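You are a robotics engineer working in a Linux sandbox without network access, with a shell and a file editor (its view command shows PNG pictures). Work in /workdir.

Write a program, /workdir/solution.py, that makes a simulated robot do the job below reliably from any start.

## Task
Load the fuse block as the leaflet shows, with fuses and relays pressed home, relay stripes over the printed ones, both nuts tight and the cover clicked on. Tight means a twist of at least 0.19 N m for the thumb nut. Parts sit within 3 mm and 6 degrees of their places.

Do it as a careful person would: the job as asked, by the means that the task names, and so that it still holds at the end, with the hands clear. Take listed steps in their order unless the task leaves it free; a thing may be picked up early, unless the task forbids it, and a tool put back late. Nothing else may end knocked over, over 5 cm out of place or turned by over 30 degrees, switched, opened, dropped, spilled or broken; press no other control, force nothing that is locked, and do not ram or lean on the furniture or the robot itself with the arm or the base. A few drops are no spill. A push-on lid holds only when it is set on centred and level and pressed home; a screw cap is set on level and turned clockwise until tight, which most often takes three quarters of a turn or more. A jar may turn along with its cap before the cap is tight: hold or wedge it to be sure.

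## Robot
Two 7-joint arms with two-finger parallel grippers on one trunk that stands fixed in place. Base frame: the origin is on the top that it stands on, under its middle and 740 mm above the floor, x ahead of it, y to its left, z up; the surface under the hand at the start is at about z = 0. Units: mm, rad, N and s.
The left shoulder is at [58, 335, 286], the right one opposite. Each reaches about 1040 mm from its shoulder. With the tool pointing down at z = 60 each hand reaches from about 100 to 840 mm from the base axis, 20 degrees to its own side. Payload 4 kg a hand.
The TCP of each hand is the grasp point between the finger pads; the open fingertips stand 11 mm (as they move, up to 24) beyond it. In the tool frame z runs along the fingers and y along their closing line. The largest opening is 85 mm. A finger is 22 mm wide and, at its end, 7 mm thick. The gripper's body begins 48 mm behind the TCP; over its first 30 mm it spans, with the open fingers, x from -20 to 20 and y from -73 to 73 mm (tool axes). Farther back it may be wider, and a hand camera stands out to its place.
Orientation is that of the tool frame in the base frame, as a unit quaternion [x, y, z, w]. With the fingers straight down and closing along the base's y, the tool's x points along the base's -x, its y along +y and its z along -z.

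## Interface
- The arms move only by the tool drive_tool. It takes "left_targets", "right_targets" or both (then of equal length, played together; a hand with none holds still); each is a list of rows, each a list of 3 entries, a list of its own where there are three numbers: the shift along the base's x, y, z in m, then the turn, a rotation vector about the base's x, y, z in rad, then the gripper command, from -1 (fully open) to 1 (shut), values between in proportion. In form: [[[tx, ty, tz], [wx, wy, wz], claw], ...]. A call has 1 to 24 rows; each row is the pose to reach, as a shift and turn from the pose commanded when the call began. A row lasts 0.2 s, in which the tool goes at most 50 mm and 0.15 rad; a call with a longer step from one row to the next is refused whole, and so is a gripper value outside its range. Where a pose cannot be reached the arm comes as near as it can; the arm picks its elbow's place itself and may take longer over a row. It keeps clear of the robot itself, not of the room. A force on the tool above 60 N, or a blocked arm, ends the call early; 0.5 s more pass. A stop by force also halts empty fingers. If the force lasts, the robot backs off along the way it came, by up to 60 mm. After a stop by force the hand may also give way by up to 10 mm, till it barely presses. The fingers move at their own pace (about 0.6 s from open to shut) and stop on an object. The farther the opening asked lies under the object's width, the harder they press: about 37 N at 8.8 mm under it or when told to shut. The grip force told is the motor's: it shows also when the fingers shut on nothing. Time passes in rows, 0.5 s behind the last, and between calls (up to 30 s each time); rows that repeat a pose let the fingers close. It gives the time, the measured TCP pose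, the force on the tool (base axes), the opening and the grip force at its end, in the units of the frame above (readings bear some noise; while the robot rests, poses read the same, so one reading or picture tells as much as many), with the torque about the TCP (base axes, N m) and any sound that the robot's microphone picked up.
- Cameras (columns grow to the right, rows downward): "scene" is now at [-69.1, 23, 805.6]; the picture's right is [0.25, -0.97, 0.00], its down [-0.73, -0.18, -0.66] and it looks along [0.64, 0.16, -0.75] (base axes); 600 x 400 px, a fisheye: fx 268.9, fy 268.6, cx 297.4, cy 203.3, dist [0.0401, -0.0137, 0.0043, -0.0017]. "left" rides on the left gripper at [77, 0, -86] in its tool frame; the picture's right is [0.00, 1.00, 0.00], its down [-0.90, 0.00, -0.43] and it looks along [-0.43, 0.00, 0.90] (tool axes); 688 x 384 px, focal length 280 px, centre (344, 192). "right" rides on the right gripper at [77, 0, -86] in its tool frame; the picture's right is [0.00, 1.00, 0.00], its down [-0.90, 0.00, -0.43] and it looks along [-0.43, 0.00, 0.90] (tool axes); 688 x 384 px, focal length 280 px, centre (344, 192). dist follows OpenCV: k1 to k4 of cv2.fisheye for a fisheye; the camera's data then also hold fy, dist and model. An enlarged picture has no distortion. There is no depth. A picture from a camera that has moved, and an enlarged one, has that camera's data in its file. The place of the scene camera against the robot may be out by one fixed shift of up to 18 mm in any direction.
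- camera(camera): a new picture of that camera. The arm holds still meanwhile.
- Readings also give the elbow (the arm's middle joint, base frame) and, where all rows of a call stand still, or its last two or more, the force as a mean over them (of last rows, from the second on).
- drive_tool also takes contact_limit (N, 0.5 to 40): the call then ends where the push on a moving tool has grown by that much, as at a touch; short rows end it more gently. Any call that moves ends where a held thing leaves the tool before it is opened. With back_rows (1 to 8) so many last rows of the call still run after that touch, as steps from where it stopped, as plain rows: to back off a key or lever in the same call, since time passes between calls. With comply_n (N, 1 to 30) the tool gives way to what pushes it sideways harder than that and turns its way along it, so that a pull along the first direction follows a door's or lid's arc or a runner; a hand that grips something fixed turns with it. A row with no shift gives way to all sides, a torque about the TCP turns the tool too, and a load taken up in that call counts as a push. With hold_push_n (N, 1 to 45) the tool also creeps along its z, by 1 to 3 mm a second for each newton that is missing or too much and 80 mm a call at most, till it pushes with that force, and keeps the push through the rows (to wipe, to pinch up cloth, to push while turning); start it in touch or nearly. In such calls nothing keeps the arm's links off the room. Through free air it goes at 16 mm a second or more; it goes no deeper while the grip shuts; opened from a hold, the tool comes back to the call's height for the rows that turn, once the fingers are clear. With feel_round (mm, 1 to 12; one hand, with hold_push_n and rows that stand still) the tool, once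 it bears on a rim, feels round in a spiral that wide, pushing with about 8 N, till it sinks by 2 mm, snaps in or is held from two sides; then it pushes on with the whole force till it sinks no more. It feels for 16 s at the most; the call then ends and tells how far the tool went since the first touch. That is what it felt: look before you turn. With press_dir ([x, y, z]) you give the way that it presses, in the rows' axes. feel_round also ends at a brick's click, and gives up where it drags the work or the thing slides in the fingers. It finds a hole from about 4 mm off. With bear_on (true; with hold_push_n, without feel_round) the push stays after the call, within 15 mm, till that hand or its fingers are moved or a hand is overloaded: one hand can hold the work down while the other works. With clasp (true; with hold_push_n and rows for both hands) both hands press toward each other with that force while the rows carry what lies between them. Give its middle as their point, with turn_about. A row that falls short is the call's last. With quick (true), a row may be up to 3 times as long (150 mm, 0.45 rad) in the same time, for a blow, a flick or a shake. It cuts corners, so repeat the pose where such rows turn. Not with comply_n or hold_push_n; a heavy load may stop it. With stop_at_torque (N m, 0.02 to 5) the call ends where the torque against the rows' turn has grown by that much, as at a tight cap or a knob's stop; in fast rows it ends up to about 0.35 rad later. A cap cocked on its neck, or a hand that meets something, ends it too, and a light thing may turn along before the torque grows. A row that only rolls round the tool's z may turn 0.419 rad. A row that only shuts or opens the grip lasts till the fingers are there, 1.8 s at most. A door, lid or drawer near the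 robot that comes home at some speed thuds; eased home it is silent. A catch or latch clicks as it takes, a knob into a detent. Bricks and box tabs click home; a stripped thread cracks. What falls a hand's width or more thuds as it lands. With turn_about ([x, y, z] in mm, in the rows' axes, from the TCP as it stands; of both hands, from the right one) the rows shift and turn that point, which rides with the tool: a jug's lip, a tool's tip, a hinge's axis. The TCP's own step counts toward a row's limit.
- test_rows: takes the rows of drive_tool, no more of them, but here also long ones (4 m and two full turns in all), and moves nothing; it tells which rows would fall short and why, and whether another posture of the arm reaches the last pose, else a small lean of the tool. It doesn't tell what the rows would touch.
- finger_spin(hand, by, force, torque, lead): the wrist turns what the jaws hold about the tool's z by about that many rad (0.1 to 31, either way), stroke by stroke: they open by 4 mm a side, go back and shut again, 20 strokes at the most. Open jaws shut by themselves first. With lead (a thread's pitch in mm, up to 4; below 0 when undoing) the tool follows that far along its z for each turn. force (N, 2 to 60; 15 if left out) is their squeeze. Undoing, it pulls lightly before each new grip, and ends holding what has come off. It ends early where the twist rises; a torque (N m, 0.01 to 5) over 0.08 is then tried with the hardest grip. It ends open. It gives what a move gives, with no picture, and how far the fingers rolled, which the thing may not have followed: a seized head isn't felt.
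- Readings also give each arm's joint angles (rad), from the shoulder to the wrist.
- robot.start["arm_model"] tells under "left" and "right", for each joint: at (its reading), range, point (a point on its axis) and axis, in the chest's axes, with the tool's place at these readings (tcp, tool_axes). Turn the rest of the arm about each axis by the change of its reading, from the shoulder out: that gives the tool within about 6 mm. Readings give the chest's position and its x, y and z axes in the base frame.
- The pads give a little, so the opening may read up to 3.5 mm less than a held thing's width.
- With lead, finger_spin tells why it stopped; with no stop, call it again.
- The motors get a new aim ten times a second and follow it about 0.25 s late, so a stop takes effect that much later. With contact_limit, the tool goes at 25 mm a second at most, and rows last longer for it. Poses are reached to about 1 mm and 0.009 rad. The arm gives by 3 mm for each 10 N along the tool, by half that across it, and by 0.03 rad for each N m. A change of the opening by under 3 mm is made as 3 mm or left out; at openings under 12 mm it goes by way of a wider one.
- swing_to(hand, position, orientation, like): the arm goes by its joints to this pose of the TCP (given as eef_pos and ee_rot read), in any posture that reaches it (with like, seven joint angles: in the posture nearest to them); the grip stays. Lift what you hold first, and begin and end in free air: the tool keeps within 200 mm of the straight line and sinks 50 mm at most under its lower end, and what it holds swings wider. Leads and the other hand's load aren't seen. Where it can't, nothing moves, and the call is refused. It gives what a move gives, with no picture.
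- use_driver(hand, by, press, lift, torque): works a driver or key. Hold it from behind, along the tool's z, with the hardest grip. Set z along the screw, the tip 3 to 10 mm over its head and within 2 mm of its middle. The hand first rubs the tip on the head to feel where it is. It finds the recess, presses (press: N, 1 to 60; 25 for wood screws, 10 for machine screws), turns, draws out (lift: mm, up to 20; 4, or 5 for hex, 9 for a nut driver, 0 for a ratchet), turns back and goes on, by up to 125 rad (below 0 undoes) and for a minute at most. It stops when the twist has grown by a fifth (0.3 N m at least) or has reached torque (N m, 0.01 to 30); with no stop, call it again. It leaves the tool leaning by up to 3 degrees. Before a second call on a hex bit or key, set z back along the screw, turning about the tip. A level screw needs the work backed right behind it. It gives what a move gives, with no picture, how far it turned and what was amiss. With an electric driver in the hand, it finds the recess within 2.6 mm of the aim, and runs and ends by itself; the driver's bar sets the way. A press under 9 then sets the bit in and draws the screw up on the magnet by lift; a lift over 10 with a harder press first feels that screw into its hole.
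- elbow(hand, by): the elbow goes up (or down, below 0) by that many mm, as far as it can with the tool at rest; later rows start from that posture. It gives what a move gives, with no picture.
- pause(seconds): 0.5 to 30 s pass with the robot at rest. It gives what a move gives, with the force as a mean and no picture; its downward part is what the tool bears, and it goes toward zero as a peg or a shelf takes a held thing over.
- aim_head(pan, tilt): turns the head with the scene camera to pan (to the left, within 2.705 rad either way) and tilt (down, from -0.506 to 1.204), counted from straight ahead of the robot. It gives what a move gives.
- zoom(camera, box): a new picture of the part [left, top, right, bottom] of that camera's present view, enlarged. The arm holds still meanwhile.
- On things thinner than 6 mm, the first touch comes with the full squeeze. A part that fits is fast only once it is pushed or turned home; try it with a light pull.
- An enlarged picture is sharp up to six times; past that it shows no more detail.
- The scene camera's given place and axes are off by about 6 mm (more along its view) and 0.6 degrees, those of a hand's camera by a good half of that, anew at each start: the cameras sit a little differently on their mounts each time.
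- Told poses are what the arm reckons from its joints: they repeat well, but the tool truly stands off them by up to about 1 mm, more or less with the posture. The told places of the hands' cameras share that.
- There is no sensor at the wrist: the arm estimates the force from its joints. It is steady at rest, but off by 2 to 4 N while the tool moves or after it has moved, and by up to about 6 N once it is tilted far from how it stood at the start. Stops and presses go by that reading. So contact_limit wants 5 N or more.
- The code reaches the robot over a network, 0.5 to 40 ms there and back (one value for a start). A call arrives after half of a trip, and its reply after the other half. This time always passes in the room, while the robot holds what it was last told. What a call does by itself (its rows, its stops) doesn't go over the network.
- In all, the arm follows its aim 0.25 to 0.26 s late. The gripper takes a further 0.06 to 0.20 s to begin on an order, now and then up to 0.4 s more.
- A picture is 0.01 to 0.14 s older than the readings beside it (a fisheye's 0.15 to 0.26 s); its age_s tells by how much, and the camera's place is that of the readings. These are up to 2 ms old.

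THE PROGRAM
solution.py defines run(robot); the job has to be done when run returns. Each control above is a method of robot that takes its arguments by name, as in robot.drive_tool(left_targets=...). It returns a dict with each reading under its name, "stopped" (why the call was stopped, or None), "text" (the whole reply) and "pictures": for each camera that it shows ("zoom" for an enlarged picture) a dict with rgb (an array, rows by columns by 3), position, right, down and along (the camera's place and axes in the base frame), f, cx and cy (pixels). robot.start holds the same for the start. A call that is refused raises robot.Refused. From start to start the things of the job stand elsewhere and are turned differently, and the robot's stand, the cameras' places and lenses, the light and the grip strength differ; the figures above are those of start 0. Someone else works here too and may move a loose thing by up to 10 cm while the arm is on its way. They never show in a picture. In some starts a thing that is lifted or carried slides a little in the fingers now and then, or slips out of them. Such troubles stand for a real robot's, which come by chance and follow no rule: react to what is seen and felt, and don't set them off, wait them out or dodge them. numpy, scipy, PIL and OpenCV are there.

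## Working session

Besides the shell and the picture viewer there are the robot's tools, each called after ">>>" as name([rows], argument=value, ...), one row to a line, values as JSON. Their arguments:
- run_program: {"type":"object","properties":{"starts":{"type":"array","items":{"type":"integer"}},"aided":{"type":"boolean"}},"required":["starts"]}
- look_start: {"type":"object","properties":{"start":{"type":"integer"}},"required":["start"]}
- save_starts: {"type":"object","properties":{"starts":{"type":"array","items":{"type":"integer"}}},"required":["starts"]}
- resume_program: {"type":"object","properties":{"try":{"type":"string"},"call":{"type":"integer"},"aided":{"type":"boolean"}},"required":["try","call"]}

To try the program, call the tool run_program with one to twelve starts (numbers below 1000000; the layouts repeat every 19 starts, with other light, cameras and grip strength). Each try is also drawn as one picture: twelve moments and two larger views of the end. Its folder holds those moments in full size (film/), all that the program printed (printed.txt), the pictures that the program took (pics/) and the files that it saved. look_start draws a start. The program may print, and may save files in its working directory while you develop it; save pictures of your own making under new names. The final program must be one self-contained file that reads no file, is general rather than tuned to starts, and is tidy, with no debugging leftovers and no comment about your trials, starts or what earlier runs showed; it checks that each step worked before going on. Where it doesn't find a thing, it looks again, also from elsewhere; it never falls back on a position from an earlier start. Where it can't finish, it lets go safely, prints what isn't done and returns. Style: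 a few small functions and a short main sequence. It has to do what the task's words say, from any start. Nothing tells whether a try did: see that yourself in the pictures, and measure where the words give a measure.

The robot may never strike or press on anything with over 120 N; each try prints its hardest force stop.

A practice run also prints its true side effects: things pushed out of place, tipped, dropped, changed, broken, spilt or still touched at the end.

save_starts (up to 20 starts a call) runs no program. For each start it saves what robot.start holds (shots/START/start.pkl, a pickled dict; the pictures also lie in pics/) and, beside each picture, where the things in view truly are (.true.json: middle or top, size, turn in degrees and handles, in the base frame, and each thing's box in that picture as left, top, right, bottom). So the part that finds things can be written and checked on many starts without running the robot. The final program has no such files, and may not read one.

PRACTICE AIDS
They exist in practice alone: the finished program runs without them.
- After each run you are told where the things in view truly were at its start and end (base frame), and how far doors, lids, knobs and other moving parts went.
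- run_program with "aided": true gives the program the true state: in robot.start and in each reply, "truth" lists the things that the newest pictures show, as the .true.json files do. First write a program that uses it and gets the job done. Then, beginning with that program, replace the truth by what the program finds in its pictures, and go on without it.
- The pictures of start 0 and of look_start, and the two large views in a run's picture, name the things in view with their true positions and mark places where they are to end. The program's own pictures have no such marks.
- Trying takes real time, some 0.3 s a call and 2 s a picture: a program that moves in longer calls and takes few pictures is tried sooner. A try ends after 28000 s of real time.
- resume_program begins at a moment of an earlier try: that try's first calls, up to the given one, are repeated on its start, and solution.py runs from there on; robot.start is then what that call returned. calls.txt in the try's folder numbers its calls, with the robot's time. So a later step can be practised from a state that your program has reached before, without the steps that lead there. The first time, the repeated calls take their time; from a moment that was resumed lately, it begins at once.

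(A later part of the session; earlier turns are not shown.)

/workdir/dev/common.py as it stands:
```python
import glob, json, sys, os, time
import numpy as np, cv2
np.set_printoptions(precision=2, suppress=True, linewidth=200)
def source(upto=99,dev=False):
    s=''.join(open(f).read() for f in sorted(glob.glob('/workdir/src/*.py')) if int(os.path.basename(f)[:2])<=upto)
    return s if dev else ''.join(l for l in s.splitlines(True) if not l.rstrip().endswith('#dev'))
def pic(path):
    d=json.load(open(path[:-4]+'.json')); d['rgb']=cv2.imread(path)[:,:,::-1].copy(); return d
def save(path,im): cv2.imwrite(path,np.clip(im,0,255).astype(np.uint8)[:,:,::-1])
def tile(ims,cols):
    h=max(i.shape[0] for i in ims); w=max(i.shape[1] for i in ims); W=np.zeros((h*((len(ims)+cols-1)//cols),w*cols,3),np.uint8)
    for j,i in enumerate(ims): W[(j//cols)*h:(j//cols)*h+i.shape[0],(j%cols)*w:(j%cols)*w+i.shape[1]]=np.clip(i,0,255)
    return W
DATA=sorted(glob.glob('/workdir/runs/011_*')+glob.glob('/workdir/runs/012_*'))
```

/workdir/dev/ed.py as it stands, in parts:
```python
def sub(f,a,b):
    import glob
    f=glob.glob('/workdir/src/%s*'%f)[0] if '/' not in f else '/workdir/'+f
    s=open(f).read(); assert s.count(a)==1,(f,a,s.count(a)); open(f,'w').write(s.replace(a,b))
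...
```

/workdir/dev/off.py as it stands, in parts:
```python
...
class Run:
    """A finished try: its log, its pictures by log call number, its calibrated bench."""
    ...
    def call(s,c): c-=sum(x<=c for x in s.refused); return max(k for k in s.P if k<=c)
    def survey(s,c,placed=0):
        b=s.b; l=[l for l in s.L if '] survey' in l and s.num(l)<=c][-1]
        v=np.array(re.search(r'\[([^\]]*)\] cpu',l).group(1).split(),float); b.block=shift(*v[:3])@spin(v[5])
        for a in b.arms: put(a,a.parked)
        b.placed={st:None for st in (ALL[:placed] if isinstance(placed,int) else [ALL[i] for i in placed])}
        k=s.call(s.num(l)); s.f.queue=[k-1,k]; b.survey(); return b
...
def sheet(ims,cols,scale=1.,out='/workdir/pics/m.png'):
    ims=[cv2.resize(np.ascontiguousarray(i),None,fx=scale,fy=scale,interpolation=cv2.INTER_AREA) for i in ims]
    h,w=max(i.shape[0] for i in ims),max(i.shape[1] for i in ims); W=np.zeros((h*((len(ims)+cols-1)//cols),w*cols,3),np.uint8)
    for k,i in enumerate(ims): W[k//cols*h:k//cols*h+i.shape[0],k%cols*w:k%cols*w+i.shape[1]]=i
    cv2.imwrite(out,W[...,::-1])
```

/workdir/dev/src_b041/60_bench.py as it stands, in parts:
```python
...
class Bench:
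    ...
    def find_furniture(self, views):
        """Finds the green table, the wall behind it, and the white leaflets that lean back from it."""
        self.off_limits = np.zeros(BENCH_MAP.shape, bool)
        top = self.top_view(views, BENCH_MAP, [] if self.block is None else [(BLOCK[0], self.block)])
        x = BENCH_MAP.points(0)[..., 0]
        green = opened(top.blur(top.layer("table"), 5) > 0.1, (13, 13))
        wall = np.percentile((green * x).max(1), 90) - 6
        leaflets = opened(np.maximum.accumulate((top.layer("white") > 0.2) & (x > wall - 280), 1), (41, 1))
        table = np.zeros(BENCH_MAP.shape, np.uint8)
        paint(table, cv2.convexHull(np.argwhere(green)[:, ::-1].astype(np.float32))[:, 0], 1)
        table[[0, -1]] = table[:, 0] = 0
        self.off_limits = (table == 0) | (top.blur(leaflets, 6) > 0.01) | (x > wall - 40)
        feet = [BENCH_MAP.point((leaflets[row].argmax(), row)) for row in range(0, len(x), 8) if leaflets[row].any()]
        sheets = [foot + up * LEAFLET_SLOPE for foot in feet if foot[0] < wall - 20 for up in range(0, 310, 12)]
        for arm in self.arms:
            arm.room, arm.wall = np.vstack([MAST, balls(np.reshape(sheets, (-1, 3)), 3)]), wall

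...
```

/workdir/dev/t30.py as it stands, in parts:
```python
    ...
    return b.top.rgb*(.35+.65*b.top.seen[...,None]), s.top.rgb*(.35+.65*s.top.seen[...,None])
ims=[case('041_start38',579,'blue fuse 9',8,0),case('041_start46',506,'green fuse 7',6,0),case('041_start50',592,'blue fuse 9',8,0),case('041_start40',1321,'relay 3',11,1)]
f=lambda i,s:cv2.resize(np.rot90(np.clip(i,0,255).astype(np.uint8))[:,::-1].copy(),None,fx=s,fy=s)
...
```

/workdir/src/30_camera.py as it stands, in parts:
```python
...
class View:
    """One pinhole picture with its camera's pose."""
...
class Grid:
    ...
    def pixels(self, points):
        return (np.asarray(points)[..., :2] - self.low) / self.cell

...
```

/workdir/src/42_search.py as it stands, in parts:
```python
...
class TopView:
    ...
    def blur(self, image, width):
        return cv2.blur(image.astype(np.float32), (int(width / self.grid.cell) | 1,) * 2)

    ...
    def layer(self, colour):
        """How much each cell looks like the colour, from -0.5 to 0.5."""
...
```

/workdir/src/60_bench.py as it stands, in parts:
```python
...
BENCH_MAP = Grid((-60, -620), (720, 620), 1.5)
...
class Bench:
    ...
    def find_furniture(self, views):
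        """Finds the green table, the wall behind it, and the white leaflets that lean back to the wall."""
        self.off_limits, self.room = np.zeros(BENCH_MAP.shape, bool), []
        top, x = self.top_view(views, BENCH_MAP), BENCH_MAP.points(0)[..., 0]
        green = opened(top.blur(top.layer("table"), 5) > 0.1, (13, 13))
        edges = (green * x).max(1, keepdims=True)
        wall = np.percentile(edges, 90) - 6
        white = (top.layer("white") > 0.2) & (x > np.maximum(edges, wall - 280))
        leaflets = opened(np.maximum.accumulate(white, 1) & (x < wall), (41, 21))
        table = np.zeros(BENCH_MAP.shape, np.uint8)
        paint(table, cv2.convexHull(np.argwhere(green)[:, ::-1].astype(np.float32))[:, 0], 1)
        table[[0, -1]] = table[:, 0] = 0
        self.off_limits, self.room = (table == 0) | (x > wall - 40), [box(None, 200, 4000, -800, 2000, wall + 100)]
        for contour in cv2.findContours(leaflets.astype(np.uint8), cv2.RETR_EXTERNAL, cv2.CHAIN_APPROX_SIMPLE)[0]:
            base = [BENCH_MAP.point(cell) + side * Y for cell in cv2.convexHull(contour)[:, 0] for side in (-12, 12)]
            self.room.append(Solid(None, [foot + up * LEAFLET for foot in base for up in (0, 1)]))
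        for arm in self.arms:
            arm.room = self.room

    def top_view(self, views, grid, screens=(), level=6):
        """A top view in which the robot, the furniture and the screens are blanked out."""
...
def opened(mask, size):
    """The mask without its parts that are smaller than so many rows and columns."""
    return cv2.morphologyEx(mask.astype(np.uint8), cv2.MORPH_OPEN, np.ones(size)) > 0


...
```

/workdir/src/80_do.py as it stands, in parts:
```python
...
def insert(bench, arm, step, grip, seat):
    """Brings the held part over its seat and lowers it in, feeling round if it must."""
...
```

```bash
cd /workdir; cat src/80_do.py src/90_main.py
```

```text
# ---------------------------------------------------------------- handling parts

Placing = namedtuple("Placing", "arm tool width clicks")    # the grip in the block's frame; clicks heard before
SWAYS = (0, 1.5, -1.5, -3, 0, 3, 0)


def squeeze(arm, kind, grip):
    """Shuts the fingers on a part with full force."""
    if abs(arm.grip(grip.width - 12) - grip.width) > 4:
        raise Trouble("the fingers missed the part")
    arm.load = balls(place(inverse(grip.tool), kind.corners), 0)


def release(arm, width, away=50.0):
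    """Opens the fingers a little and draws them back."""
    arm.grip(width + 11)
    arm.load = arm.load[:0]
    arm.line(arm.aim @ shift(z=-away))


def measure(kind, guess, views, spread, axes=None, screens=()):
    """A part's pose from close views, and the quality of the fit."""
    axes = shift(*place(guess, kind.middle)) @ (np.eye(4) if axes is None else nudged(axes, -axes[:3, 3]))
    pose, _ = fit(kind.solids, guess, views, spread, axes, screens)
    return fit(kind.solids, pose, views, np.array(spread) / 2, axes, screens)


def approach(bench, kind, plan):
    """Measures a resting part from close by, and brings the fingers down to it."""
    arm, grip, sighting = plan.arm, plan.grip, plan.sighting
    bench.blocked.append(plan.pose @ grip.tool)
    arm.other.park()
    arm.width = grip.width + 2 * plan.margin
    arm.travel(shift(z=55) @ plan.pose @ grip.tool)
    middle, yaw = place(plan.pose, kind.middle), 120 / kind.size
    views = [arm.look(middle, 50 + kind.size)]
    pose, quality = measure(kind, plan.pose, views, (2.5, 2.5, 0.5, 0.3, 0.3, yaw), None, arm.fingers())
    if sighting.level or quality < 0.55:
        screens = arm.fingers()
        arm.line(shift(z=15) @ arm.aim @ shift(x=-40))
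        views.append(arm.look(middle, 50 + kind.size))
        pose, quality = measure(kind, plan.pose, views, (3, 3, 5, 2 * yaw, 2 * yaw, yaw), None, screens)
    note_fit("pick", kind, pose, views[0], quality, len(views), pose[2, :3])  #dev
    if quality < (0.3 if sighting.sure else 0.45):
        raise Trouble("the part is no longer there")
    goal = (pose if quality > 0.45 else plan.pose) @ grip.tool
    arm.go(shift(z=42) @ goal)
    arm.line(goal, step=5, contact_limit=8)
    if gap(arm.pose, goal)[0] > (3.5 if grip.width else 9):
        raise Trouble("the fingers came down on something")


def pick(bench, kind, plan):
    """Takes a resting part and lifts it."""
    approach(bench, kind, plan)
    squeeze(plan.arm, kind, plan.grip)
    bench.blocked.pop()
    plan.arm.line(raised(plan.arm.aim, plan.arm.shape), step=20)


def drag(bench, kind, plan):
    """Slides a part over the table, with the fingertips pressed on it."""
    approach(bench, kind, plan)
    arm = plan.arm
    arm.push(10, 5, press_dir=[0, 0, -1])
    note("drag", arm.pose[:3, 3], arm.reading("ft_force"))  #dev
    arm.line(nudged(arm.aim, (plan.landing - plan.pose)[:3, 3]), step=4, hold_push_n=10, press_dir=[0, 0, -1])
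    note("dragged", arm.pose[:3, 3], arm.reading("ft_force"))  #dev
    arm.line(shift(z=50) @ arm.aim)


def put_down(arm, tool):
    """Lowers the held part on to the table."""
    arm.travel(shift(z=20) @ tool)
    arm.line(shift(z=-1) @ tool, step=2, contact_limit=6)
    arm.grip(arm.opening + 12)
    arm.load = arm.load[:0]
    arm.line(shift(z=50) @ arm.aim)


def in_hand(kind, tool, grip, views, screens, depth=2.5):
    """Where a held part truly is: it may have slid or tipped between the pads."""
    best = (None, -1.0)
    for tip, slide in product((0, 14, -14), (0, 6, -6)):
        guess = tool @ shift(x=slide, z=15) @ turn(Y * tip * DEG) @ shift(z=-15) @ inverse(grip.tool)
        spread = (2.5, 1.5, depth, 0.7, 70 / kind.size, 0.7)
        pose, quality = measure(kind, guess, views, spread, tool, screens)
        best = max(best, (pose, quality - 0.1 * bool(tip) - 0.04 * bool(slide)), key=lambda each: each[1])
        if best[1] > 0.7:
            break
    note_fit("in hand", kind, best[0], views[0], best[1], (grip.tool @ inverse(tool) @ best[0]), screens=screens)  #dev
    if best[1] < 0.35:
        raise Trouble("the part is not where it should be in the fingers")
    return best[0]


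def by_stripe(pose, view):
    """The relay's pose, turned so that its stripe lies on the white."""
    stripe = np.linspace((-11, 10.5, 26), (11, 10.5, 26), 12)
    return max((pose @ spin(angle) for angle in (0, 90, 180, 270)),
               key=lambda each: np.median(sample(view.rgb, view.project(place(each, stripe))[None])))


def hand_over(bench, giver, step, grip):
    """Passes a lying part to the other hand, which takes it by its top. Gives that hand's grip."""
    taker, kind = giver.other, step.kind
    pose = meeting(bench, giver, step, grip, giver.pose[:3, 3])
    if pose is None:
        raise Trouble("the hands cannot meet")
    giver.travel(pose @ grip.tool)
    options = [take for take in takes(bench, taker, step, grip.tool)
               if taker.posture(pose @ take.tool, hand_balls(take.width + 14), giver.joints) is not None]
    if not options:
        raise Trouble("the hands cannot meet")
    take = options[0]
    taker.width = take.width + 14
    taker.travel(pose @ shift(z=45) @ take.tool)
    views = [taker.look(place(pose, kind.middle), 80)]
    screens = giver.fingers() + taker.fingers()
    taker.line(taker.aim @ shift(x=-45))
    views.append(taker.look(place(pose, kind.middle), 80))
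    pose = in_hand(kind, giver.pose, grip, views, screens)
    if kind is RELAY:
        pose = by_stripe(pose, views[0])
    taker.line(pose @ shift(z=45) @ take.tool)
    taker.line(pose @ shift(z=25) @ take.tool)
    taker.line(pose @ take.tool, step=5, contact_limit=8)
    if gap(taker.pose, pose @ take.tool)[0] > 4:
        taker.line(pose @ shift(z=45) @ take.tool)
        raise Trouble("the hands touched")
    squeeze(taker, kind, take)
    release(giver, grip.width)
    giver.park()
    return take


def sight_seat(bench, arm, step, part):
    """Looks at the seat, with the step's part at that pose, and measures the block anew. Gives the view."""
    point, solids = step.seat[:3, 3], BLOCK + bench.parts(step)
    screens = arm.fingers() + arm.other.fingers() + screens_of(step.kind.solids, part)
    view = arm.look(place(bench.block @ step.seat, step.kind.middle), 90 + step.kind.size)
    pose, quality = fit_block(solids, [view], bench.block, screens, point)
    if quality < 0.7:
        farther = bench.search_block(solids, [view], bench.block, 18, range(-9, 10, 3), screens)
        pose, quality = farther if farther[1] > quality + 0.1 else (pose, quality)
    note_block(bench, pose, view, quality, screens, solids)  #dev
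    if quality < 0.45:
        raise Trouble("the block is no longer there")
    bench.block = shift(*place(pose, point) - place(levelled(pose), point)) @ levelled(pose)
    return view


def take_aim(bench, arm, step, grip, on_rim=False):
    """Measures the block and the held part in one picture. Gives the grip as it truly is.

    One picture cannot tell how deep the part sits in the fingers; resting on the rim does.
    """
    view = sight_seat(bench, arm, step, arm.pose @ inverse(grip.tool))
    if on_rim:
        error = (arm.pose @ inverse(grip.tool) - bench.block @ step.seat)[2, 3] - step.kind.rim
        grip = Grip(shift(z=np.clip(error, -3, 6)) @ grip.tool, grip.width)
    part = in_hand(step.kind, arm.pose, grip, [view], arm.fingers(), 0.1 if on_rim else 0.8)
    return Grip(inverse(part) @ arm.pose, grip.width)


def height_over(arm, goal):
    return (arm.pose - goal)[2, 3]


def press(arm, force, sways=()):
    """Pushes the held part down till it clicks, or up to the force; then sways it by so many mm in turn.

    Under load the arm gives sideways, which would tip the part, so each step steers the tool back.
    """
    line, clicks = arm.pose, arm.clicks

    def step(sway):
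        aside = ((line @ shift(x=sway) - arm.pose)[:3, 3] + 0.3 * arm.reading("ft_force")) * (1, 1, 0)
        down = np.clip(0.5 * (force + 2 - arm.reading("ft_force")[2]), -1, 3)
        arm.play([nudged(arm.aim, aside - down * Z)] * 2)
        if sway: note("  step", sway, (arm.pose - line)[:3, 3], arm.reading("ft_force"), (arm.aim - line)[:3, 3], arm.clicks - clicks)  #dev

    for _ in range(12):
        if arm.clicks == clicks and arm.reading("ft_force")[2] < force:
            step(0)
    for sway in sways:
        if arm.clicks == clicks:
            step(sway)
    arm.line(nudged(arm.aim, (arm.pose - arm.aim)[:3, 3]))


def goes_in(arm, kind, goal, start):
    """Lowers the part from the start height till it bears a light push. Tells whether it is past the rim."""
    arm.line(shift(z=start) @ goal, step=4, rest=1, contact_limit=9)
    if height_over(arm, goal) > start + 4:
        raise Trouble("something lies in the way")
    arm.line(shift(z=-3) @ goal, step=2, contact_limit=6)
    touch = height_over(arm, goal)
    if touch > 2:
        press(arm, 11)
    note("touch", touch, (arm.pose - goal)[:3, 3], arm.reading("ft_force"))  #dev
    return height_over(arm, goal) < max(kind.gate, min(touch, kind.rim + 2) - 2.5)


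def insert(bench, arm, step, grip, seat):
    """Brings the held part over its seat and lowers it in, feeling round if it must."""
    kind = step.kind
    hover = 58 - seat[2, 3] - kind.corners[:, 2].min()
    arm.travel(shift(z=hover) @ bench.block @ seat @ grip.tool)
    for _ in range(4):
        grip = take_aim(bench, arm, step, grip)
        goal = bench.block @ seat @ grip.tool
        arm.go(shift(z=hover) @ goal)
        if goes_in(arm, kind, goal, min(kind.rim + 14, hover)):
            return
        grip = take_aim(bench, arm, step, grip, on_rim=True)
        goal = bench.block @ seat @ grip.tool
        arm.line(shift(z=5) @ arm.aim, step=3)
        if goes_in(arm, kind, goal, height_over(arm, goal)):
            return
        arm.push(11, feel_round=3)
        note("felt", (arm.pose - goal)[:3, 3], arm.reading("ft_force"))  #dev
        if height_over(arm, goal) < kind.gate:
            return
        arm.line(shift(z=hover - height_over(arm, goal)) @ arm.aim, step=8)
    raise Trouble("the part does not go in")


def seat_height(bench, arm, step):
    """How far above its seat the step's part is seen to sit."""
    view = sight_seat(bench, arm, step, bench.block @ step.seat)
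    seat = bench.block @ step.seat
    screens = bench.loaded(step) + arm.fingers() + screens_of(BLOCK[:2], bench.block)
    pose, quality = measure(step.kind, seat, [view], (0.1, 0.1, 3, 0.1, 0.1, 0.1), None, screens)
    note_fit("seated", step.kind, pose, view, quality, inverse(seat) @ pose, screens=screens)  #dev
    if quality < 0.4:
        del bench.placed[step]
        raise Trouble("the part is not in its seat")
    return (pose - seat)[2, 3]


def seat_part(bench, arm, step, grip):
    """Seats the held part, presses it till it clicks, and lets go of it."""
    angle, clicks = seating(bench, arm, step, grip), arm.clicks
    if angle is None:
        raise Trouble("the seat is out of reach")
    insert(bench, arm, step, grip, step.seat @ spin(angle))
    bench.placed[step] = Placing(arm, step.seat @ spin(angle) @ grip.tool, grip.width, clicks)
    arm.load = arm.load[:0]
    if step.kind.press and arm.clicks == clicks:
        press(arm, step.kind.press, SWAYS)
    note("pressed", arm.clicks - clicks, (inverse(bench.block @ step.seat) @ arm.pose @ inverse(grip.tool))[:3, 3], arm.reading("ft_force"))  #dev
    release(arm, grip.width, 45)


def finish(bench, step):
    """Checks a placed part by sight, and presses or screws it down as far as it needs."""
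    arm, tool, width, clicks = bench.placed[step]
    if gap(arm.pose, shift(z=45) @ bench.block @ tool)[0] > 25:
        arm.width = width + 11
        arm.travel(shift(z=45) @ bench.block @ tool)
    height = seat_height(bench, arm, step)
    if step.kind is NUT and height < 3:
        return tighten(bench, step)
    if step.kind.press and (height > 2.5 or arm.clicks == clicks):
        arm.line(shift(z=45) @ bench.block @ tool)
        arm.line(shift(z=max(height, 0) + 3) @ bench.block @ tool, step=5, contact_limit=8)
        arm.grip(width - 12)
        press(arm, step.kind.press + 6, SWAYS)
        release(arm, width, 45)
        height = seat_height(bench, arm, step)
    if height > (1.8 if step.kind.press and arm.clicks == clicks else 2.5):
        raise Trouble("the part is not home")


def stroke(arm, block, step, flip):
    """Turns a nut by one stroke while pushing on it. Gives how far the hand sank meanwhile."""
    arm.line(block @ on_nut(step, flip, STROKE), step=6, swing=0.14)
    if arm.grip(14) < 21:
        raise Trouble("the fingers missed the nut")
    arm.line(block @ on_nut(step, flip, STROKE, -6))
    before = arm.pose
    push = arm.reading("ft_force")[2]  #dev
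    arm.line(block @ on_nut(step, flip, -STROKE, -6), swing=0.07, rest=1)
    sunk = -height_over(arm, before)
    note("stroke", sunk, height_over(arm, arm.aim), push, arm.reading("ft_force"), arm.reading("moment")[2], arm.other.reading("ft_force"))  #dev
    arm.grip(35)
    return sunk


def tighten(bench, step):
    """Screws a nut down while the other hand holds the block.

    The pads slide on the nut only at a twist well over the one asked for, and as they slide the
    hand's push makes it sink. The nut is tight when they go on doing so, long after it is seen to be down.
    """
    arm, flip, hold = teamwork(bench, step)
    arm.other.park()
    arm.width, arm.other.width = 35, 0
    arm.travel(bench.block @ on_nut(step, flip, 0, 45))
    arm.other.travel(hold)
    arm.other.push(25, 8, press_dir=[0, 0, -1], bear_on=True)
    note("holder", arm.other.name, flip, arm.other.pose[:3, 3] - hold[:3, 3], arm.other.reading("ft_force"))  #dev
    block, down, slid = shift(), 0, 0
    for _ in range(18):
        arm.line(bench.block @ on_nut(step, flip, 0, 40))
        down += seat_height(bench, arm, step) < -4.5
        if down > 3 and slid > 1:
            arm.other.line(shift(z=40) @ arm.other.aim)
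            return
        block = bench.block if gap(block @ step.seat, bench.block @ step.seat)[0] > 3.5 else block
        arm.line(block @ on_nut(step, flip, STROKE, 25))
        slid = slid + 1 if np.median([stroke(arm, block, step, flip) for _ in range(6)]) > 1.5 else 0
        arm.line(shift(z=25) @ arm.aim)
    raise Trouble("the nut does not come tight")


# ---------------------------------------------------------------- the sequence

def attempt(bench, step):
    """Fetches and seats one part. Tells whether it is in; it may only have got to a better place."""
    bench.survey()
    if step not in bench.placed:
        plan = choose(bench, step)
        note_plan(step, plan)  #dev
        arm, grip = plan.arm, plan.grip
        if not grip.width:
            drag(bench, step.kind, plan)
            return False
        pick(bench, step.kind, plan)
        if plan.landing is not None:
            put_down(arm, plan.landing @ grip.tool)
            return False
        if upward(plan.pose)[2] < 1:
            arm, grip = arm.other, hand_over(bench, arm, step, grip)
        seat_part(bench, arm, step, grip)
    finish(bench, step)
    return True


def lay_down(bench, arm):
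    """Lays what the hand holds on bare table."""
    shape, room = arm.shape, max(50, length(arm.load[:, :2]).max() + 10)
    for point, angle in product(free_spots(bench, arm.aim[:3, 3], room), range(0, 360, 45)):
        tool = raised(frame(point - 50 * Z, -Z, heading(angle * DEG)), shape, 0)
        if arm.reaches(tool, shape):
            return put_down(arm, tool)


def let_go(bench):
    """Frees the hands, an empty one first, and parks them."""
    for arm in sorted(bench.arms, key=lambda arm: len(arm.load)):
        with suppress(Trouble):
            if len(arm.load) and arm.opening > arm.width + 5:
                lay_down(bench, arm)
            elif gap(arm.pose, arm.parking)[0] > 10:
                release(arm, arm.opening, 40)
            arm.park()


def complete(bench, stage):
    """Does the steps of a stage in turn, and comes back to those that fail. Tells whether all are done."""
    for step, _ in product(stage * 2, range(8)):
        if _S.get(step, 0) > 3: continue  #dev
        try:
            if step not in bench.seated and attempt(bench, step):
                bench.seated.append(step)
        except Trouble as trouble:
            print(f"{step.name}: {trouble}")
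            _S[step] = _S.get(step, 0) + (2 if "in sight" in str(trouble) else 0.6)  #dev
            bench.lost = [arm.aim[:3, 3] * (1, 1, 0) for arm in bench.arms if len(arm.load)]
            let_go(bench)
    return True  #dev
    return all(step in bench.seated for step in stage)


def run(robot):
    bench = Bench(robot)
    try:
        bench.calibrate()
        all(complete(bench, stage) for stage in STAGES)
    except Trouble as trouble:
        print(trouble)
    let_go(bench)
    missing = [step.name for stage in STAGES for step in stage if step not in bench.seated]
    print("Not done: " + ", ".join(missing) if missing else "The fuse block is loaded.")
```

```bash
cd /workdir; cat dev/off.py; sed -i "s/'blue fuse 9',8,0),case('041_start46',506,'green fuse 7',6,0)/'blue fuse 9',8,1),case('041_start46',506,'green fuse 7',6,1)/; s/'relay 3',11,1)/'relay 3',11,0)/" dev/t30.py; time python3 dev/t30.py
```

```text
import sys,pickle,re; sys.path.insert(0,'/workdir/dev')
from common import *
import builtins
exec(source(dev=True))
def note(*a): print(*[round(x,2) if isinstance(x,float) else x for x in a])
def note_survey(*a): pass
def note_call(*a): pass
def note_plan(*a): pass
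def note_block(*a): pass
def note_fit(tag,kind,pose,view,q,*more,screens=()): print(tag,'q',round(q,2),place(pose,kind.middle).round(1),upward(pose),*more)
def rundir(r): return sorted(glob.glob('/workdir/runs/%s*'%r))[0]
def callpics(r):
    """call number -> picture path"""
    d=rundir(r); calls=[l.split() for l in open(d+'/calls.txt')]; nums=[int(c[0]) for c in calls if c[-1] in('zoom','camera')]
    fs=sorted([f for f in glob.glob(d+'/pics/*.png') if not os.path.basename(f).startswith('000')],key=lambda f:int(os.path.basename(f).split('_')[0]))
    assert len(fs)==len(nums),(len(fs),len(nums)); return dict(zip(nums,fs))
class Fake:
    class Refused(Exception): pass
    def __init__(s,r):
        s.dir=rundir(r); s.layout=int(s.dir.split('start')[-1])%19
        s.start=pickle.load(open('/workdir/shots/%d/start.pkl'%s.layout,'rb')); s.pics=callpics(r); s.queue=[]
        s.start['pictures']={n:pic(s.dir+'/pics/000_%s.png'%n) for n in('scene','left','right')}
    def aim_head(s,**k): pass
    def camera(s,**k): return {'pictures':{'scene':pic(s.pics[2])}}
    def zoom(s,**k):
        p=pic(s.pics[s.queue.pop(0)]); p['position']=np.array(p['position']); return {'pictures':{'zoom':p}}
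def put(arm,joints,opening=85.):
    p=arm.kinematics.forward(joints)[0]; n=arm.name
    arm.readings.update({n+'_eef_pos':p[:3,3],n+'_ee_rot':Rotation.from_matrix(p[:3,:3]).as_quat(),n+'_joint angles':joints,n+'_opening':opening}); arm.aim=p
ALL=[s for st in STAGES for s in st]
def bench_at(r,call,seated=0):
    f=Fake(r); b=Bench(f); b.park=lambda:None
    for a in b.arms: put(a,a.parked)
    L=open(f.dir+'/log.txt').read()
    m=re.search(r'calibrated .*\] \[([^\]]*)\]\n',L); b.offset=np.array(m.group(1).split(),float)
    m=re.search(r'\[%d\|\d+\] survey d\d+ \[([^\]]*)\]'%call,L); v=np.array(m.group(1).split(),float); b.block=shift(*v[:3])@spin(v[5])
    b.seated=ALL[:seated] if isinstance(seated,int) else [ALL[i] for i in seated]
    b.find_furniture_later=b.seated
    k=max(k for k in f.pics if k<=call and k-1 in f.pics); f.queue=[k-1,k]; b.survey()
    b.placed={s:None for s in b.seated}; f.queue=[k-1,k]; b.survey()
    f.later=sorted(j for j in f.pics if j>k)
    return f,b
def sighting_at(f,b,kind,n,point):
    """examine with the n-th picture after the survey"""
    p=pic(f.pics[f.later[n]]); arm=b.arms[0]
    best=min(b.arms,key=lambda a:abs(length(np.array(point)-a.kinematics.foot)-380))
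    v=View(p,best.gains); tool=v.told@inverse(CAMERA); j=best.kinematics.solve(tool)
    if j is not None: put(best,j)
    g=globals(); old=g['look_at']; g['look_at']=lambda *a:(best,v)
    try: return examine(b,kind,np.array(point,float),5)
    finally: g['look_at']=old
def put_tool(arm,tool,opening):
    j=arm.kinematics.solve(tool); n=arm.name
    if j is not None: arm.readings[n+'_joint angles']=j
    arm.readings.update({n+'_eef_pos':tool[:3,3],n+'_ee_rot':Rotation.from_matrix(tool[:3,:3]).as_quat(),n+'_opening':opening}); arm.aim=tool
class Run:
    """A finished try: its log, its pictures by log call number, its calibrated bench."""
    def __init__(s,r):
        s.r=r; s.dir=rundir(r); s.L=open(s.dir+'/log.txt').read().splitlines(); s.P=callpics(r)
        s.refused=[s.num(l) for l in s.L if 'swing refused' in l]
        s.surveys=[s.num(l) for l in s.L if '] survey' in l]
        s.f=Fake(r); b=s.b=Bench(s.f); b.park=lambda:None
        b.offset=np.array(re.search(r'calibrated .*\] \[([^\]]*)\]\n','\n'.join(s.L)).group(1).split(),float)
        s.survey(s.surveys[1]); c=s.dir+'/corr.pkl'
        if not os.path.exists(c):
            out={}
            for arm in b.arms:
                S=[]
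                for l in s.L:
                    if 'calibration view '+arm.name in l:
                        v=s.view(s.num(l),arm); pose,q=b.search_block(BLOCK,[v],b.block,45,(-3,0,3),arm.fingers()); S+=[(v,pose)]*int(q>0.6)
                out[arm.name]=calibrate(S)[0]
            pickle.dump(out,open(c,'wb'))
        for arm in b.arms: arm.correction=pickle.load(open(c,'rb'))[arm.name]
    def num(s,l): return int(re.match(r'\[(\d+)\|',l).group(1))
    def call(s,c): c-=sum(x<=c for x in s.refused); return max(k for k in s.P if k<=c)
    def survey(s,c,placed=0):
        b=s.b; l=[l for l in s.L if '] survey' in l and s.num(l)<=c][-1]
        v=np.array(re.search(r'\[([^\]]*)\] cpu',l).group(1).split(),float); b.block=shift(*v[:3])@spin(v[5])
        for a in b.arms: put(a,a.parked)
        b.placed={st:None for st in (ALL[:placed] if isinstance(placed,int) else [ALL[i] for i in placed])}
        k=s.call(s.num(l)); s.f.queue=[k-1,k]; b.survey(); return b
    def arm(s,c):
        tool=View(pic(s.P[s.call(c)])).told@inverse(CAMERA); return None
    def view(s,c,arm,opening=85.):
        v=View(pic(s.P[s.call(c)]),arm.gains,arm.correction); put(arm.other,arm.other.parked); put_tool(arm,v.told@inverse(CAMERA),opening); return v
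def overlay(view,solids,pose,screens=(),text=''):
    im=np.clip(view.rgb,0,255).astype(np.uint8)
    try:
        for a in view.project(edge_points(solids,pose,view,screens,1.5)[0]): cv2.circle(im,tuple((a*16).astype(int).tolist()),14,(255,0,255),-1,cv2.LINE_AA,4)
    except ValueError: pass
    cv2.putText(im,text,(5,22),0,0.7,(255,255,0),2); return im
def sheet(ims,cols,scale=1.,out='/workdir/pics/m.png'):
    ims=[cv2.resize(np.ascontiguousarray(i),None,fx=scale,fy=scale,interpolation=cv2.INTER_AREA) for i in ims]
    h,w=max(i.shape[0] for i in ims),max(i.shape[1] for i in ims); W=np.zeros((h*((len(ims)+cols-1)//cols),w*cols,3),np.uint8)
    for k,i in enumerate(ims): W[k//cols*h:k//cols*h+i.shape[0],k%cols*w:k%cols*w+i.shape[1]]=i
    cv2.imwrite(out,W[...,::-1])
find 0.79
find 0.76
survey 0.9s
examine q 0.91 [131.2 284.8   4.6] [1. 0. 0.] 481.1765441894531 0.74786526 0
   041_start38 blue fuse 9 tol 15 0.0s None
   041_start38 blue fuse 9 tol 60 0.0s None
   041_start38 blue fuse 9 tol None 0.1s ('left', 0, 0, array([-0.57,  0.  , -0.82]), array([46., 39.,  0.]))
   041_start38 blue fuse 9 tol 150 0.0s None
find 0.86
find 0.83
survey 0.9s
examine q 0.96 [159.7 304.1   4.6] [1. 0. 0.] 215.41552734375 0.33452213 0
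   041_start46 green fuse 7 tol 15 0.0s None
   041_start46 green fuse 7 tol 60 0.0s None
   041_start46 green fuse 7 tol None 0.1s ('left', 0, 0, array([-0.57,  0.  , -0.82]), array([-30., -52.,   0.]))
   041_start46 green fuse 7 tol 150 0.0s None
find 0.82
find 0.76
survey 0.9s
examine q 0.95 [495.2 132.3   4.6] [1. 0. 0.] 489.31158447265625 0.86903757 0
   041_start50 blue fuse 9 tol 15 0.0s None
   041_start50 blue fuse 9 tol 60 0.0s None
   041_start50 blue fuse 9 tol None 0.0s ('left', 0, 0, array([ 0.,  0., -1.]), array([-60.,   0.,   0.]))
   041_start50 blue fuse 9 tol 150 0.0s None
find 0.83
find 0.77
survey 0.9s
examine q 0.56 [ 120.7 -264.5   13.8] [1. 0. 0.] 472.80059814453125 0.44178715 0
   041_start40 relay 3 tol 15 0.0s None
   041_start40 relay 3 tol 60 0.0s None
   041_start40 relay 3 tol None 0.1s ('right', 0, 0, array([-0.5 , -0.29, -0.82]), array([ 46., -39.,   0.]))
   041_start40 relay 3 tol 150 0.0s None
real	0m9.410s
user	0m11.937s
sys	0m0.747s
```

View /workdir/pics/m.png

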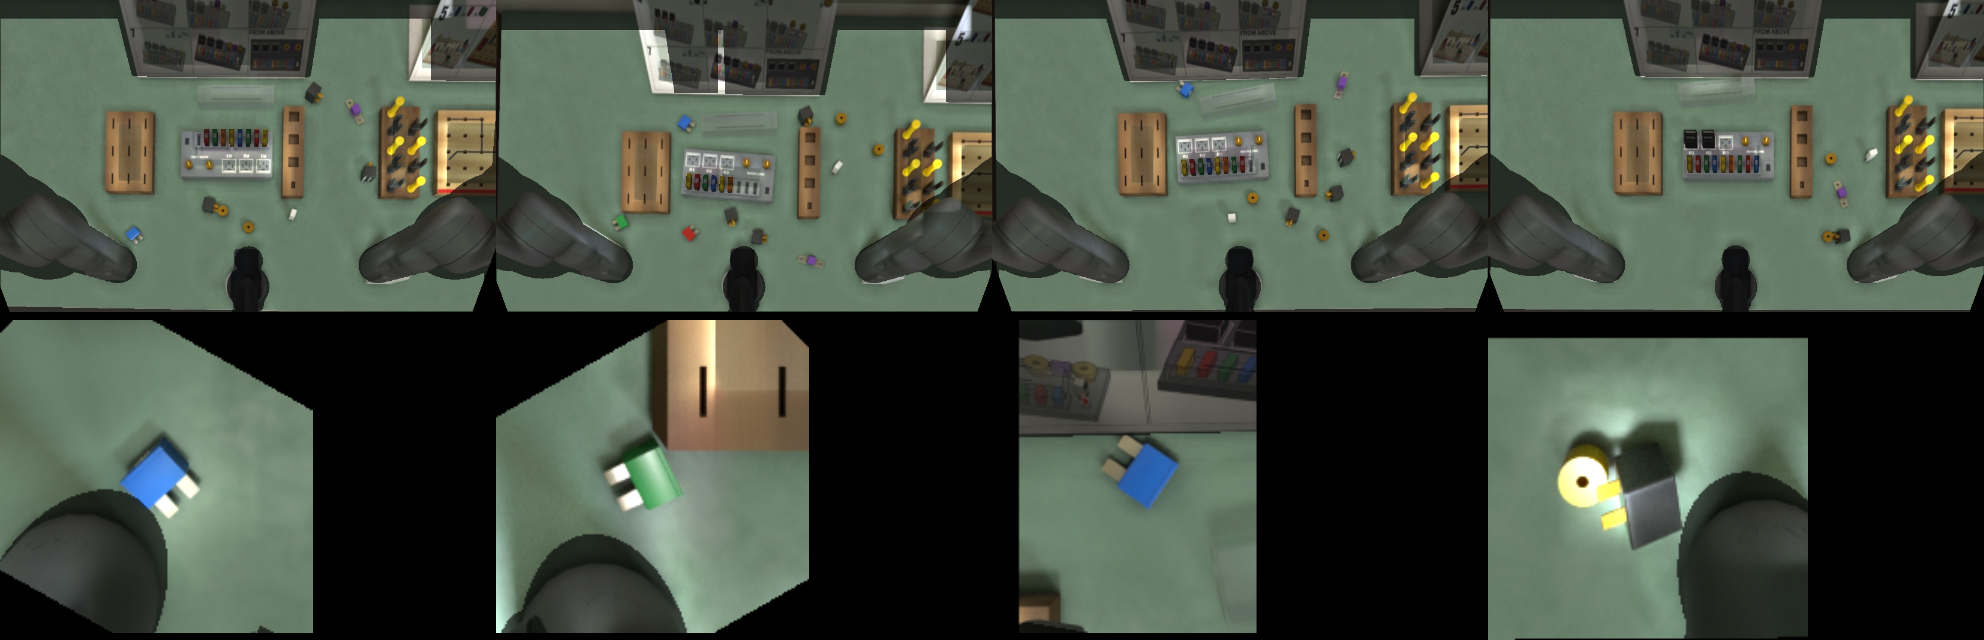

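```bash
cd /workdir; cat > dev/t31.py <<'E'
import sys; sys.path.insert(0,'/workdir/dev')
from off import *
ims=[]
for d in sorted(glob.glob('/workdir/runs/041_*')):
    r=os.path.basename(d)
    R=Run(r); b=R.survey(R.surveys[1]); im=np.clip(b.top.rgb*(.45+.55*b.top.seen[...,None]),0,255).astype(np.uint8)
    for s in b.room[1:]:
        base=s.corners[s.corners[:,2]<1]; cv2.polylines(im,[cv2.convexHull(BENCH_MAP.pixels(base).astype(np.int32))],True,(255,0,0),2)
    im=np.ascontiguousarray(np.rot90(im)[:,::-1])[:260]; cv2.putText(im,r,(5,250),0,.8,(255,255,0),2); ims.append(im)
sheet(ims,2,.9)
E
python3 dev/t31.py >/dev/null
```

```text
(no output)
```

View /workdir/pics/m.png

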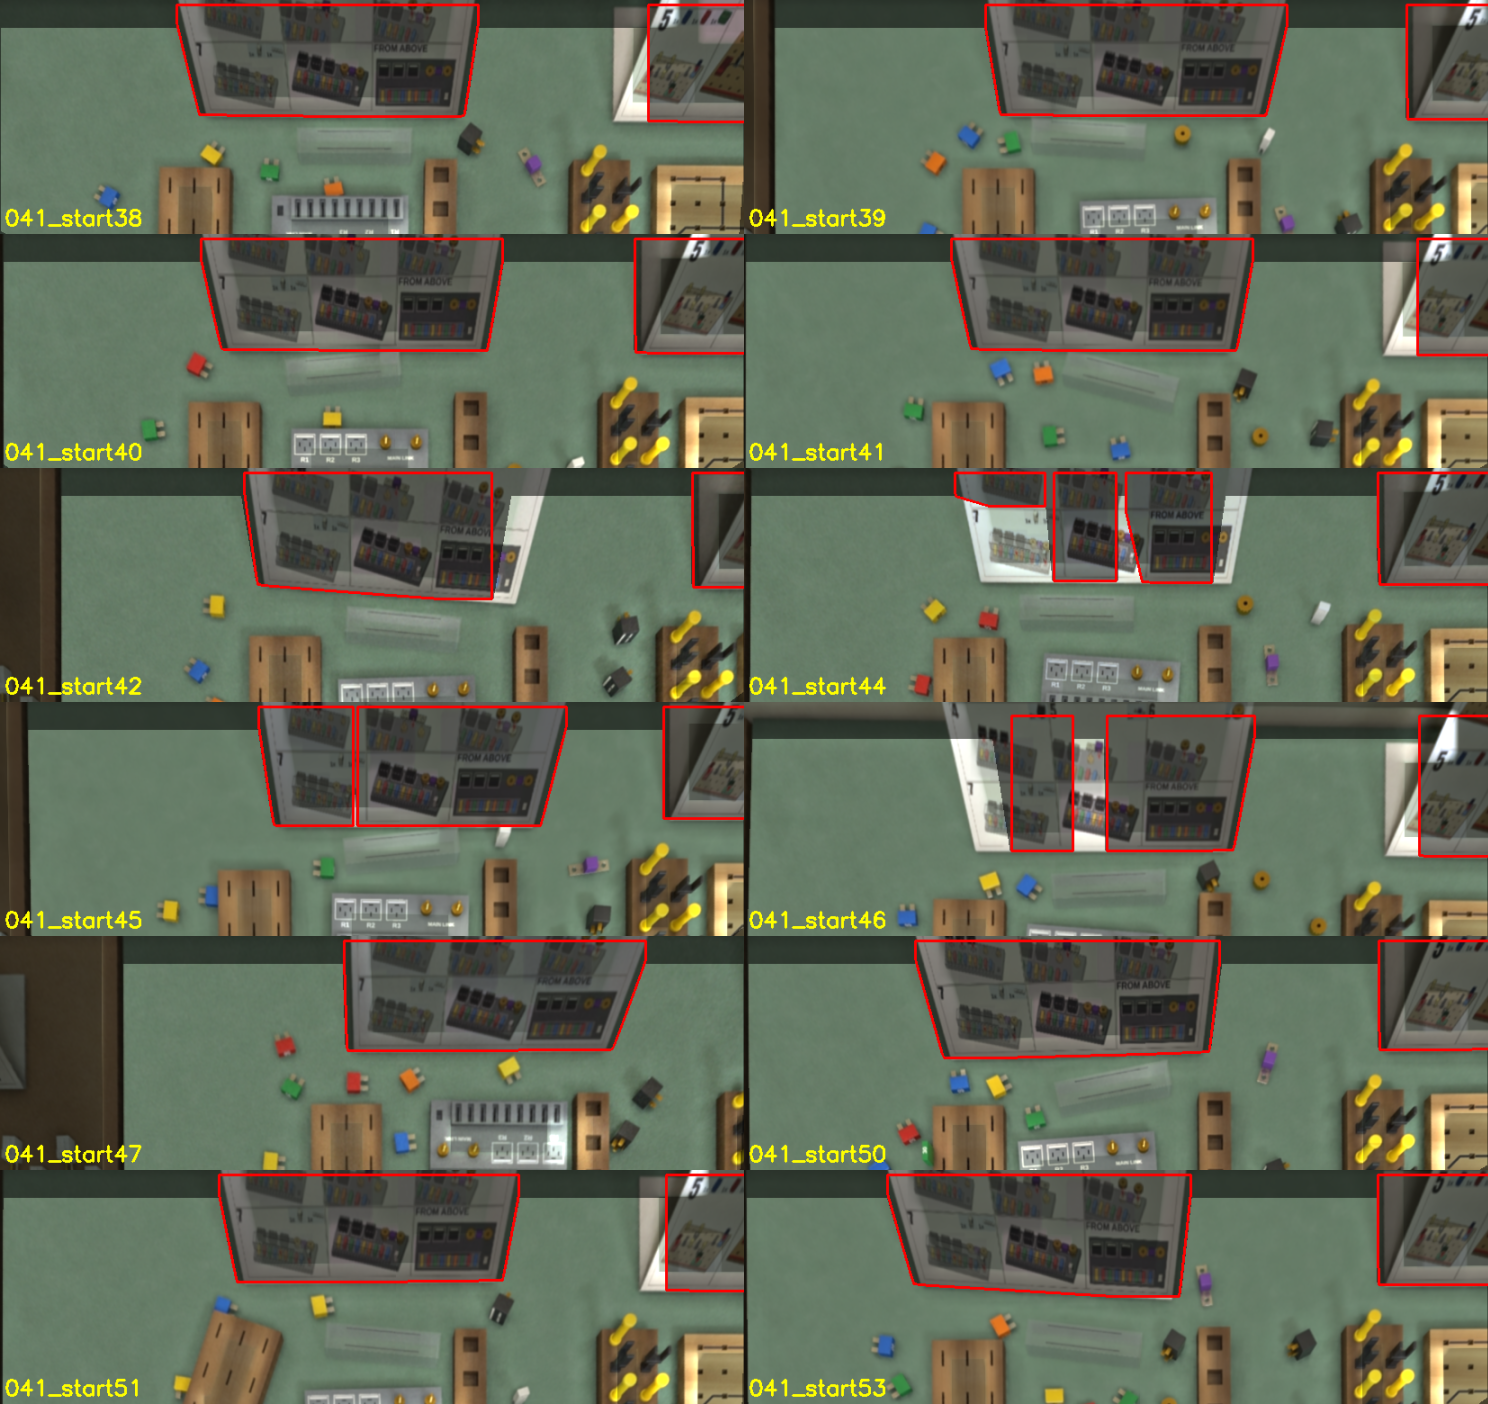

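```bash
cd /workdir; cat > dev/t32.py <<'E'
import sys; sys.path.insert(0,'/workdir/dev')
from off import *
ims=[]
for r in ('041_start38','041_start42','041_start44','041_start46'):
    R=Run(r); b=R.b; k=R.call(R.surveys[1]); ps=[pic(R.P[k-1]),pic(R.P[k])]
    views=[View({**e,'position':np.array(e['position'])+b.offset},b.gains) for e in ps]
    b.off_limits[:]=False; b.room=[]; top=b.top_view(views,BENCH_MAP)
    green = opened(top.blur(top.layer("table"), 5) > 0.1, (13, 13)); white=top.layer('white')>.2
    f=lambda im:np.ascontiguousarray(np.rot90(np.clip(im,0,255).astype(np.uint8))[:,::-1])[:260]
    ims+=[f(top.rgb),f(np.dstack([white*255,green*200,white*255]))]
sheet(ims,2,.9)
E
python3 dev/t32.py >/dev/null
```

```text
(no output)
```

View /workdir/pics/m.png

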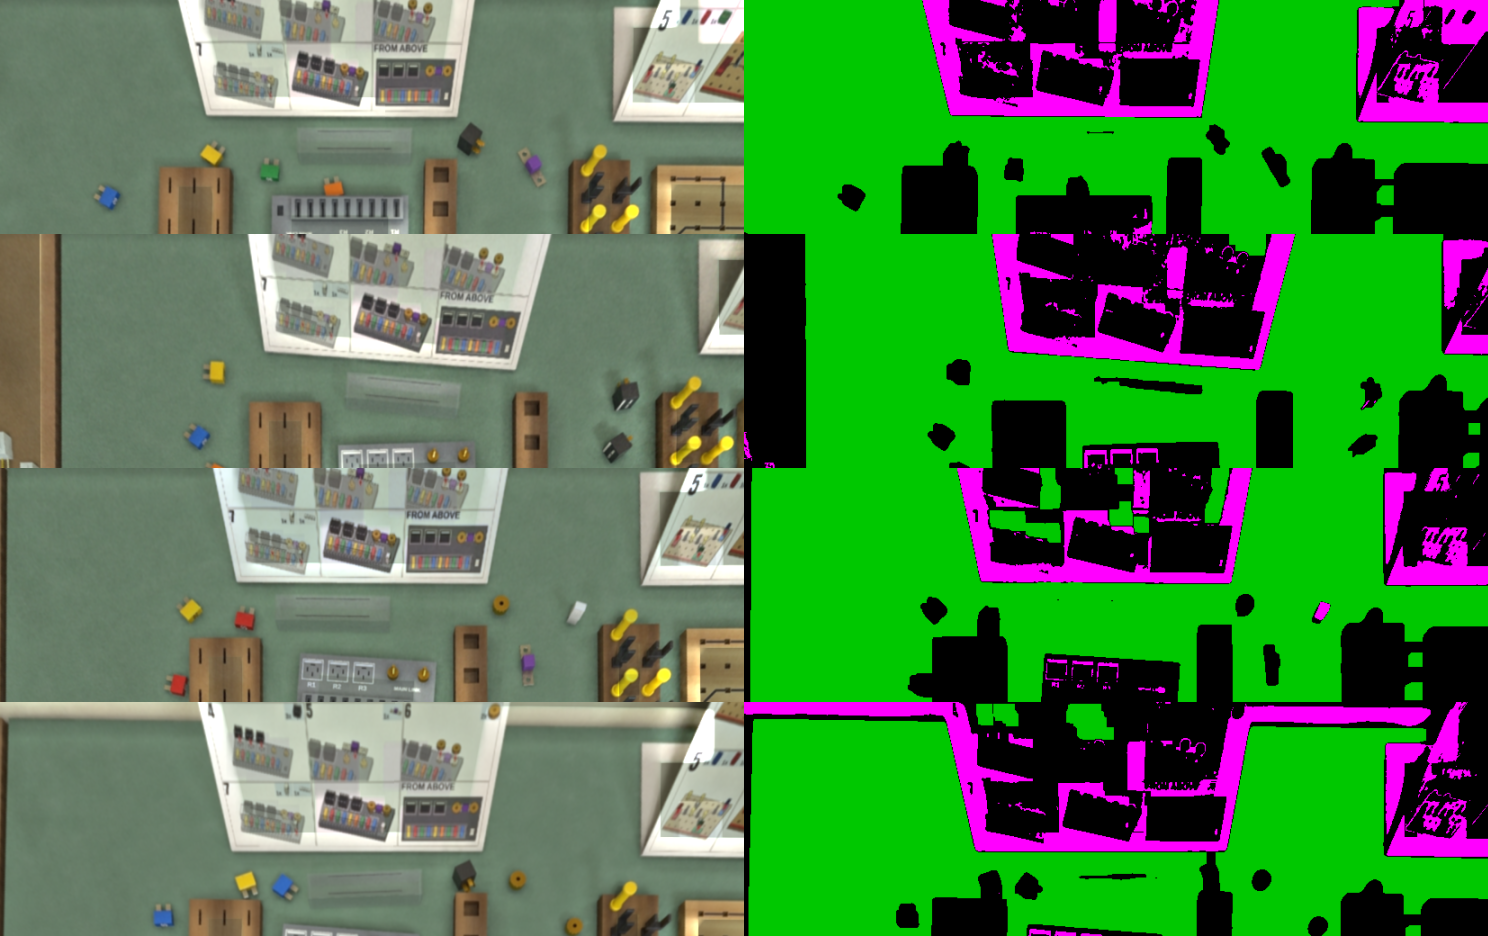

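```bash
cd /workdir; cat dev/ed.py; PYTHONPATH=dev python3 - <<'E'
from ed import *
sub('60','''        edges = (green * x).max(1, keepdims=True)
        wall = np.percentile(edges, 90) - 6
        white = (top.layer("white") > 0.2) & (x > np.maximum(edges, wall - 280))
        leaflets = opened(np.maximum.accumulate(white, 1) & (x < wall), (41, 21))
''','''        wall = np.percentile((green * x).max(1), 90) - 6
        white = opened(top.layer("white") > 0.2, (3, 3)) & (x > wall - 280) & (x < wall - 15)
        labels = cv2.connectedComponents(white.astype(np.uint8))[1]
        rims = np.isin(labels, labels[white & (x > wall - 50)])
        leaflets = opened(np.maximum.accumulate(rims, 1) & (x < wall), (41, 21))
''')
E
python3 dev/t31.py >/dev/null
```

```text
def sub(f,a,b):
    import glob
    f=glob.glob('/workdir/src/%s*'%f)[0] if '/' not in f else '/workdir/'+f
    s=open(f).read(); assert s.count(a)==1,(f,a,s.count(a)); open(f,'w').write(s.replace(a,b))
def between(f,a,b,new):
    import glob
    f=glob.glob('/workdir/src/%s*'%f)[0] if '/' not in f else '/workdir/'+f
    s=open(f).read(); assert s.count(a)==1,(f,a,s.count(a)); i=s.index(a); j=s.index(b,i+1) if b else len(s); open(f,'w').write(s[:i]+new+s[j:])
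```

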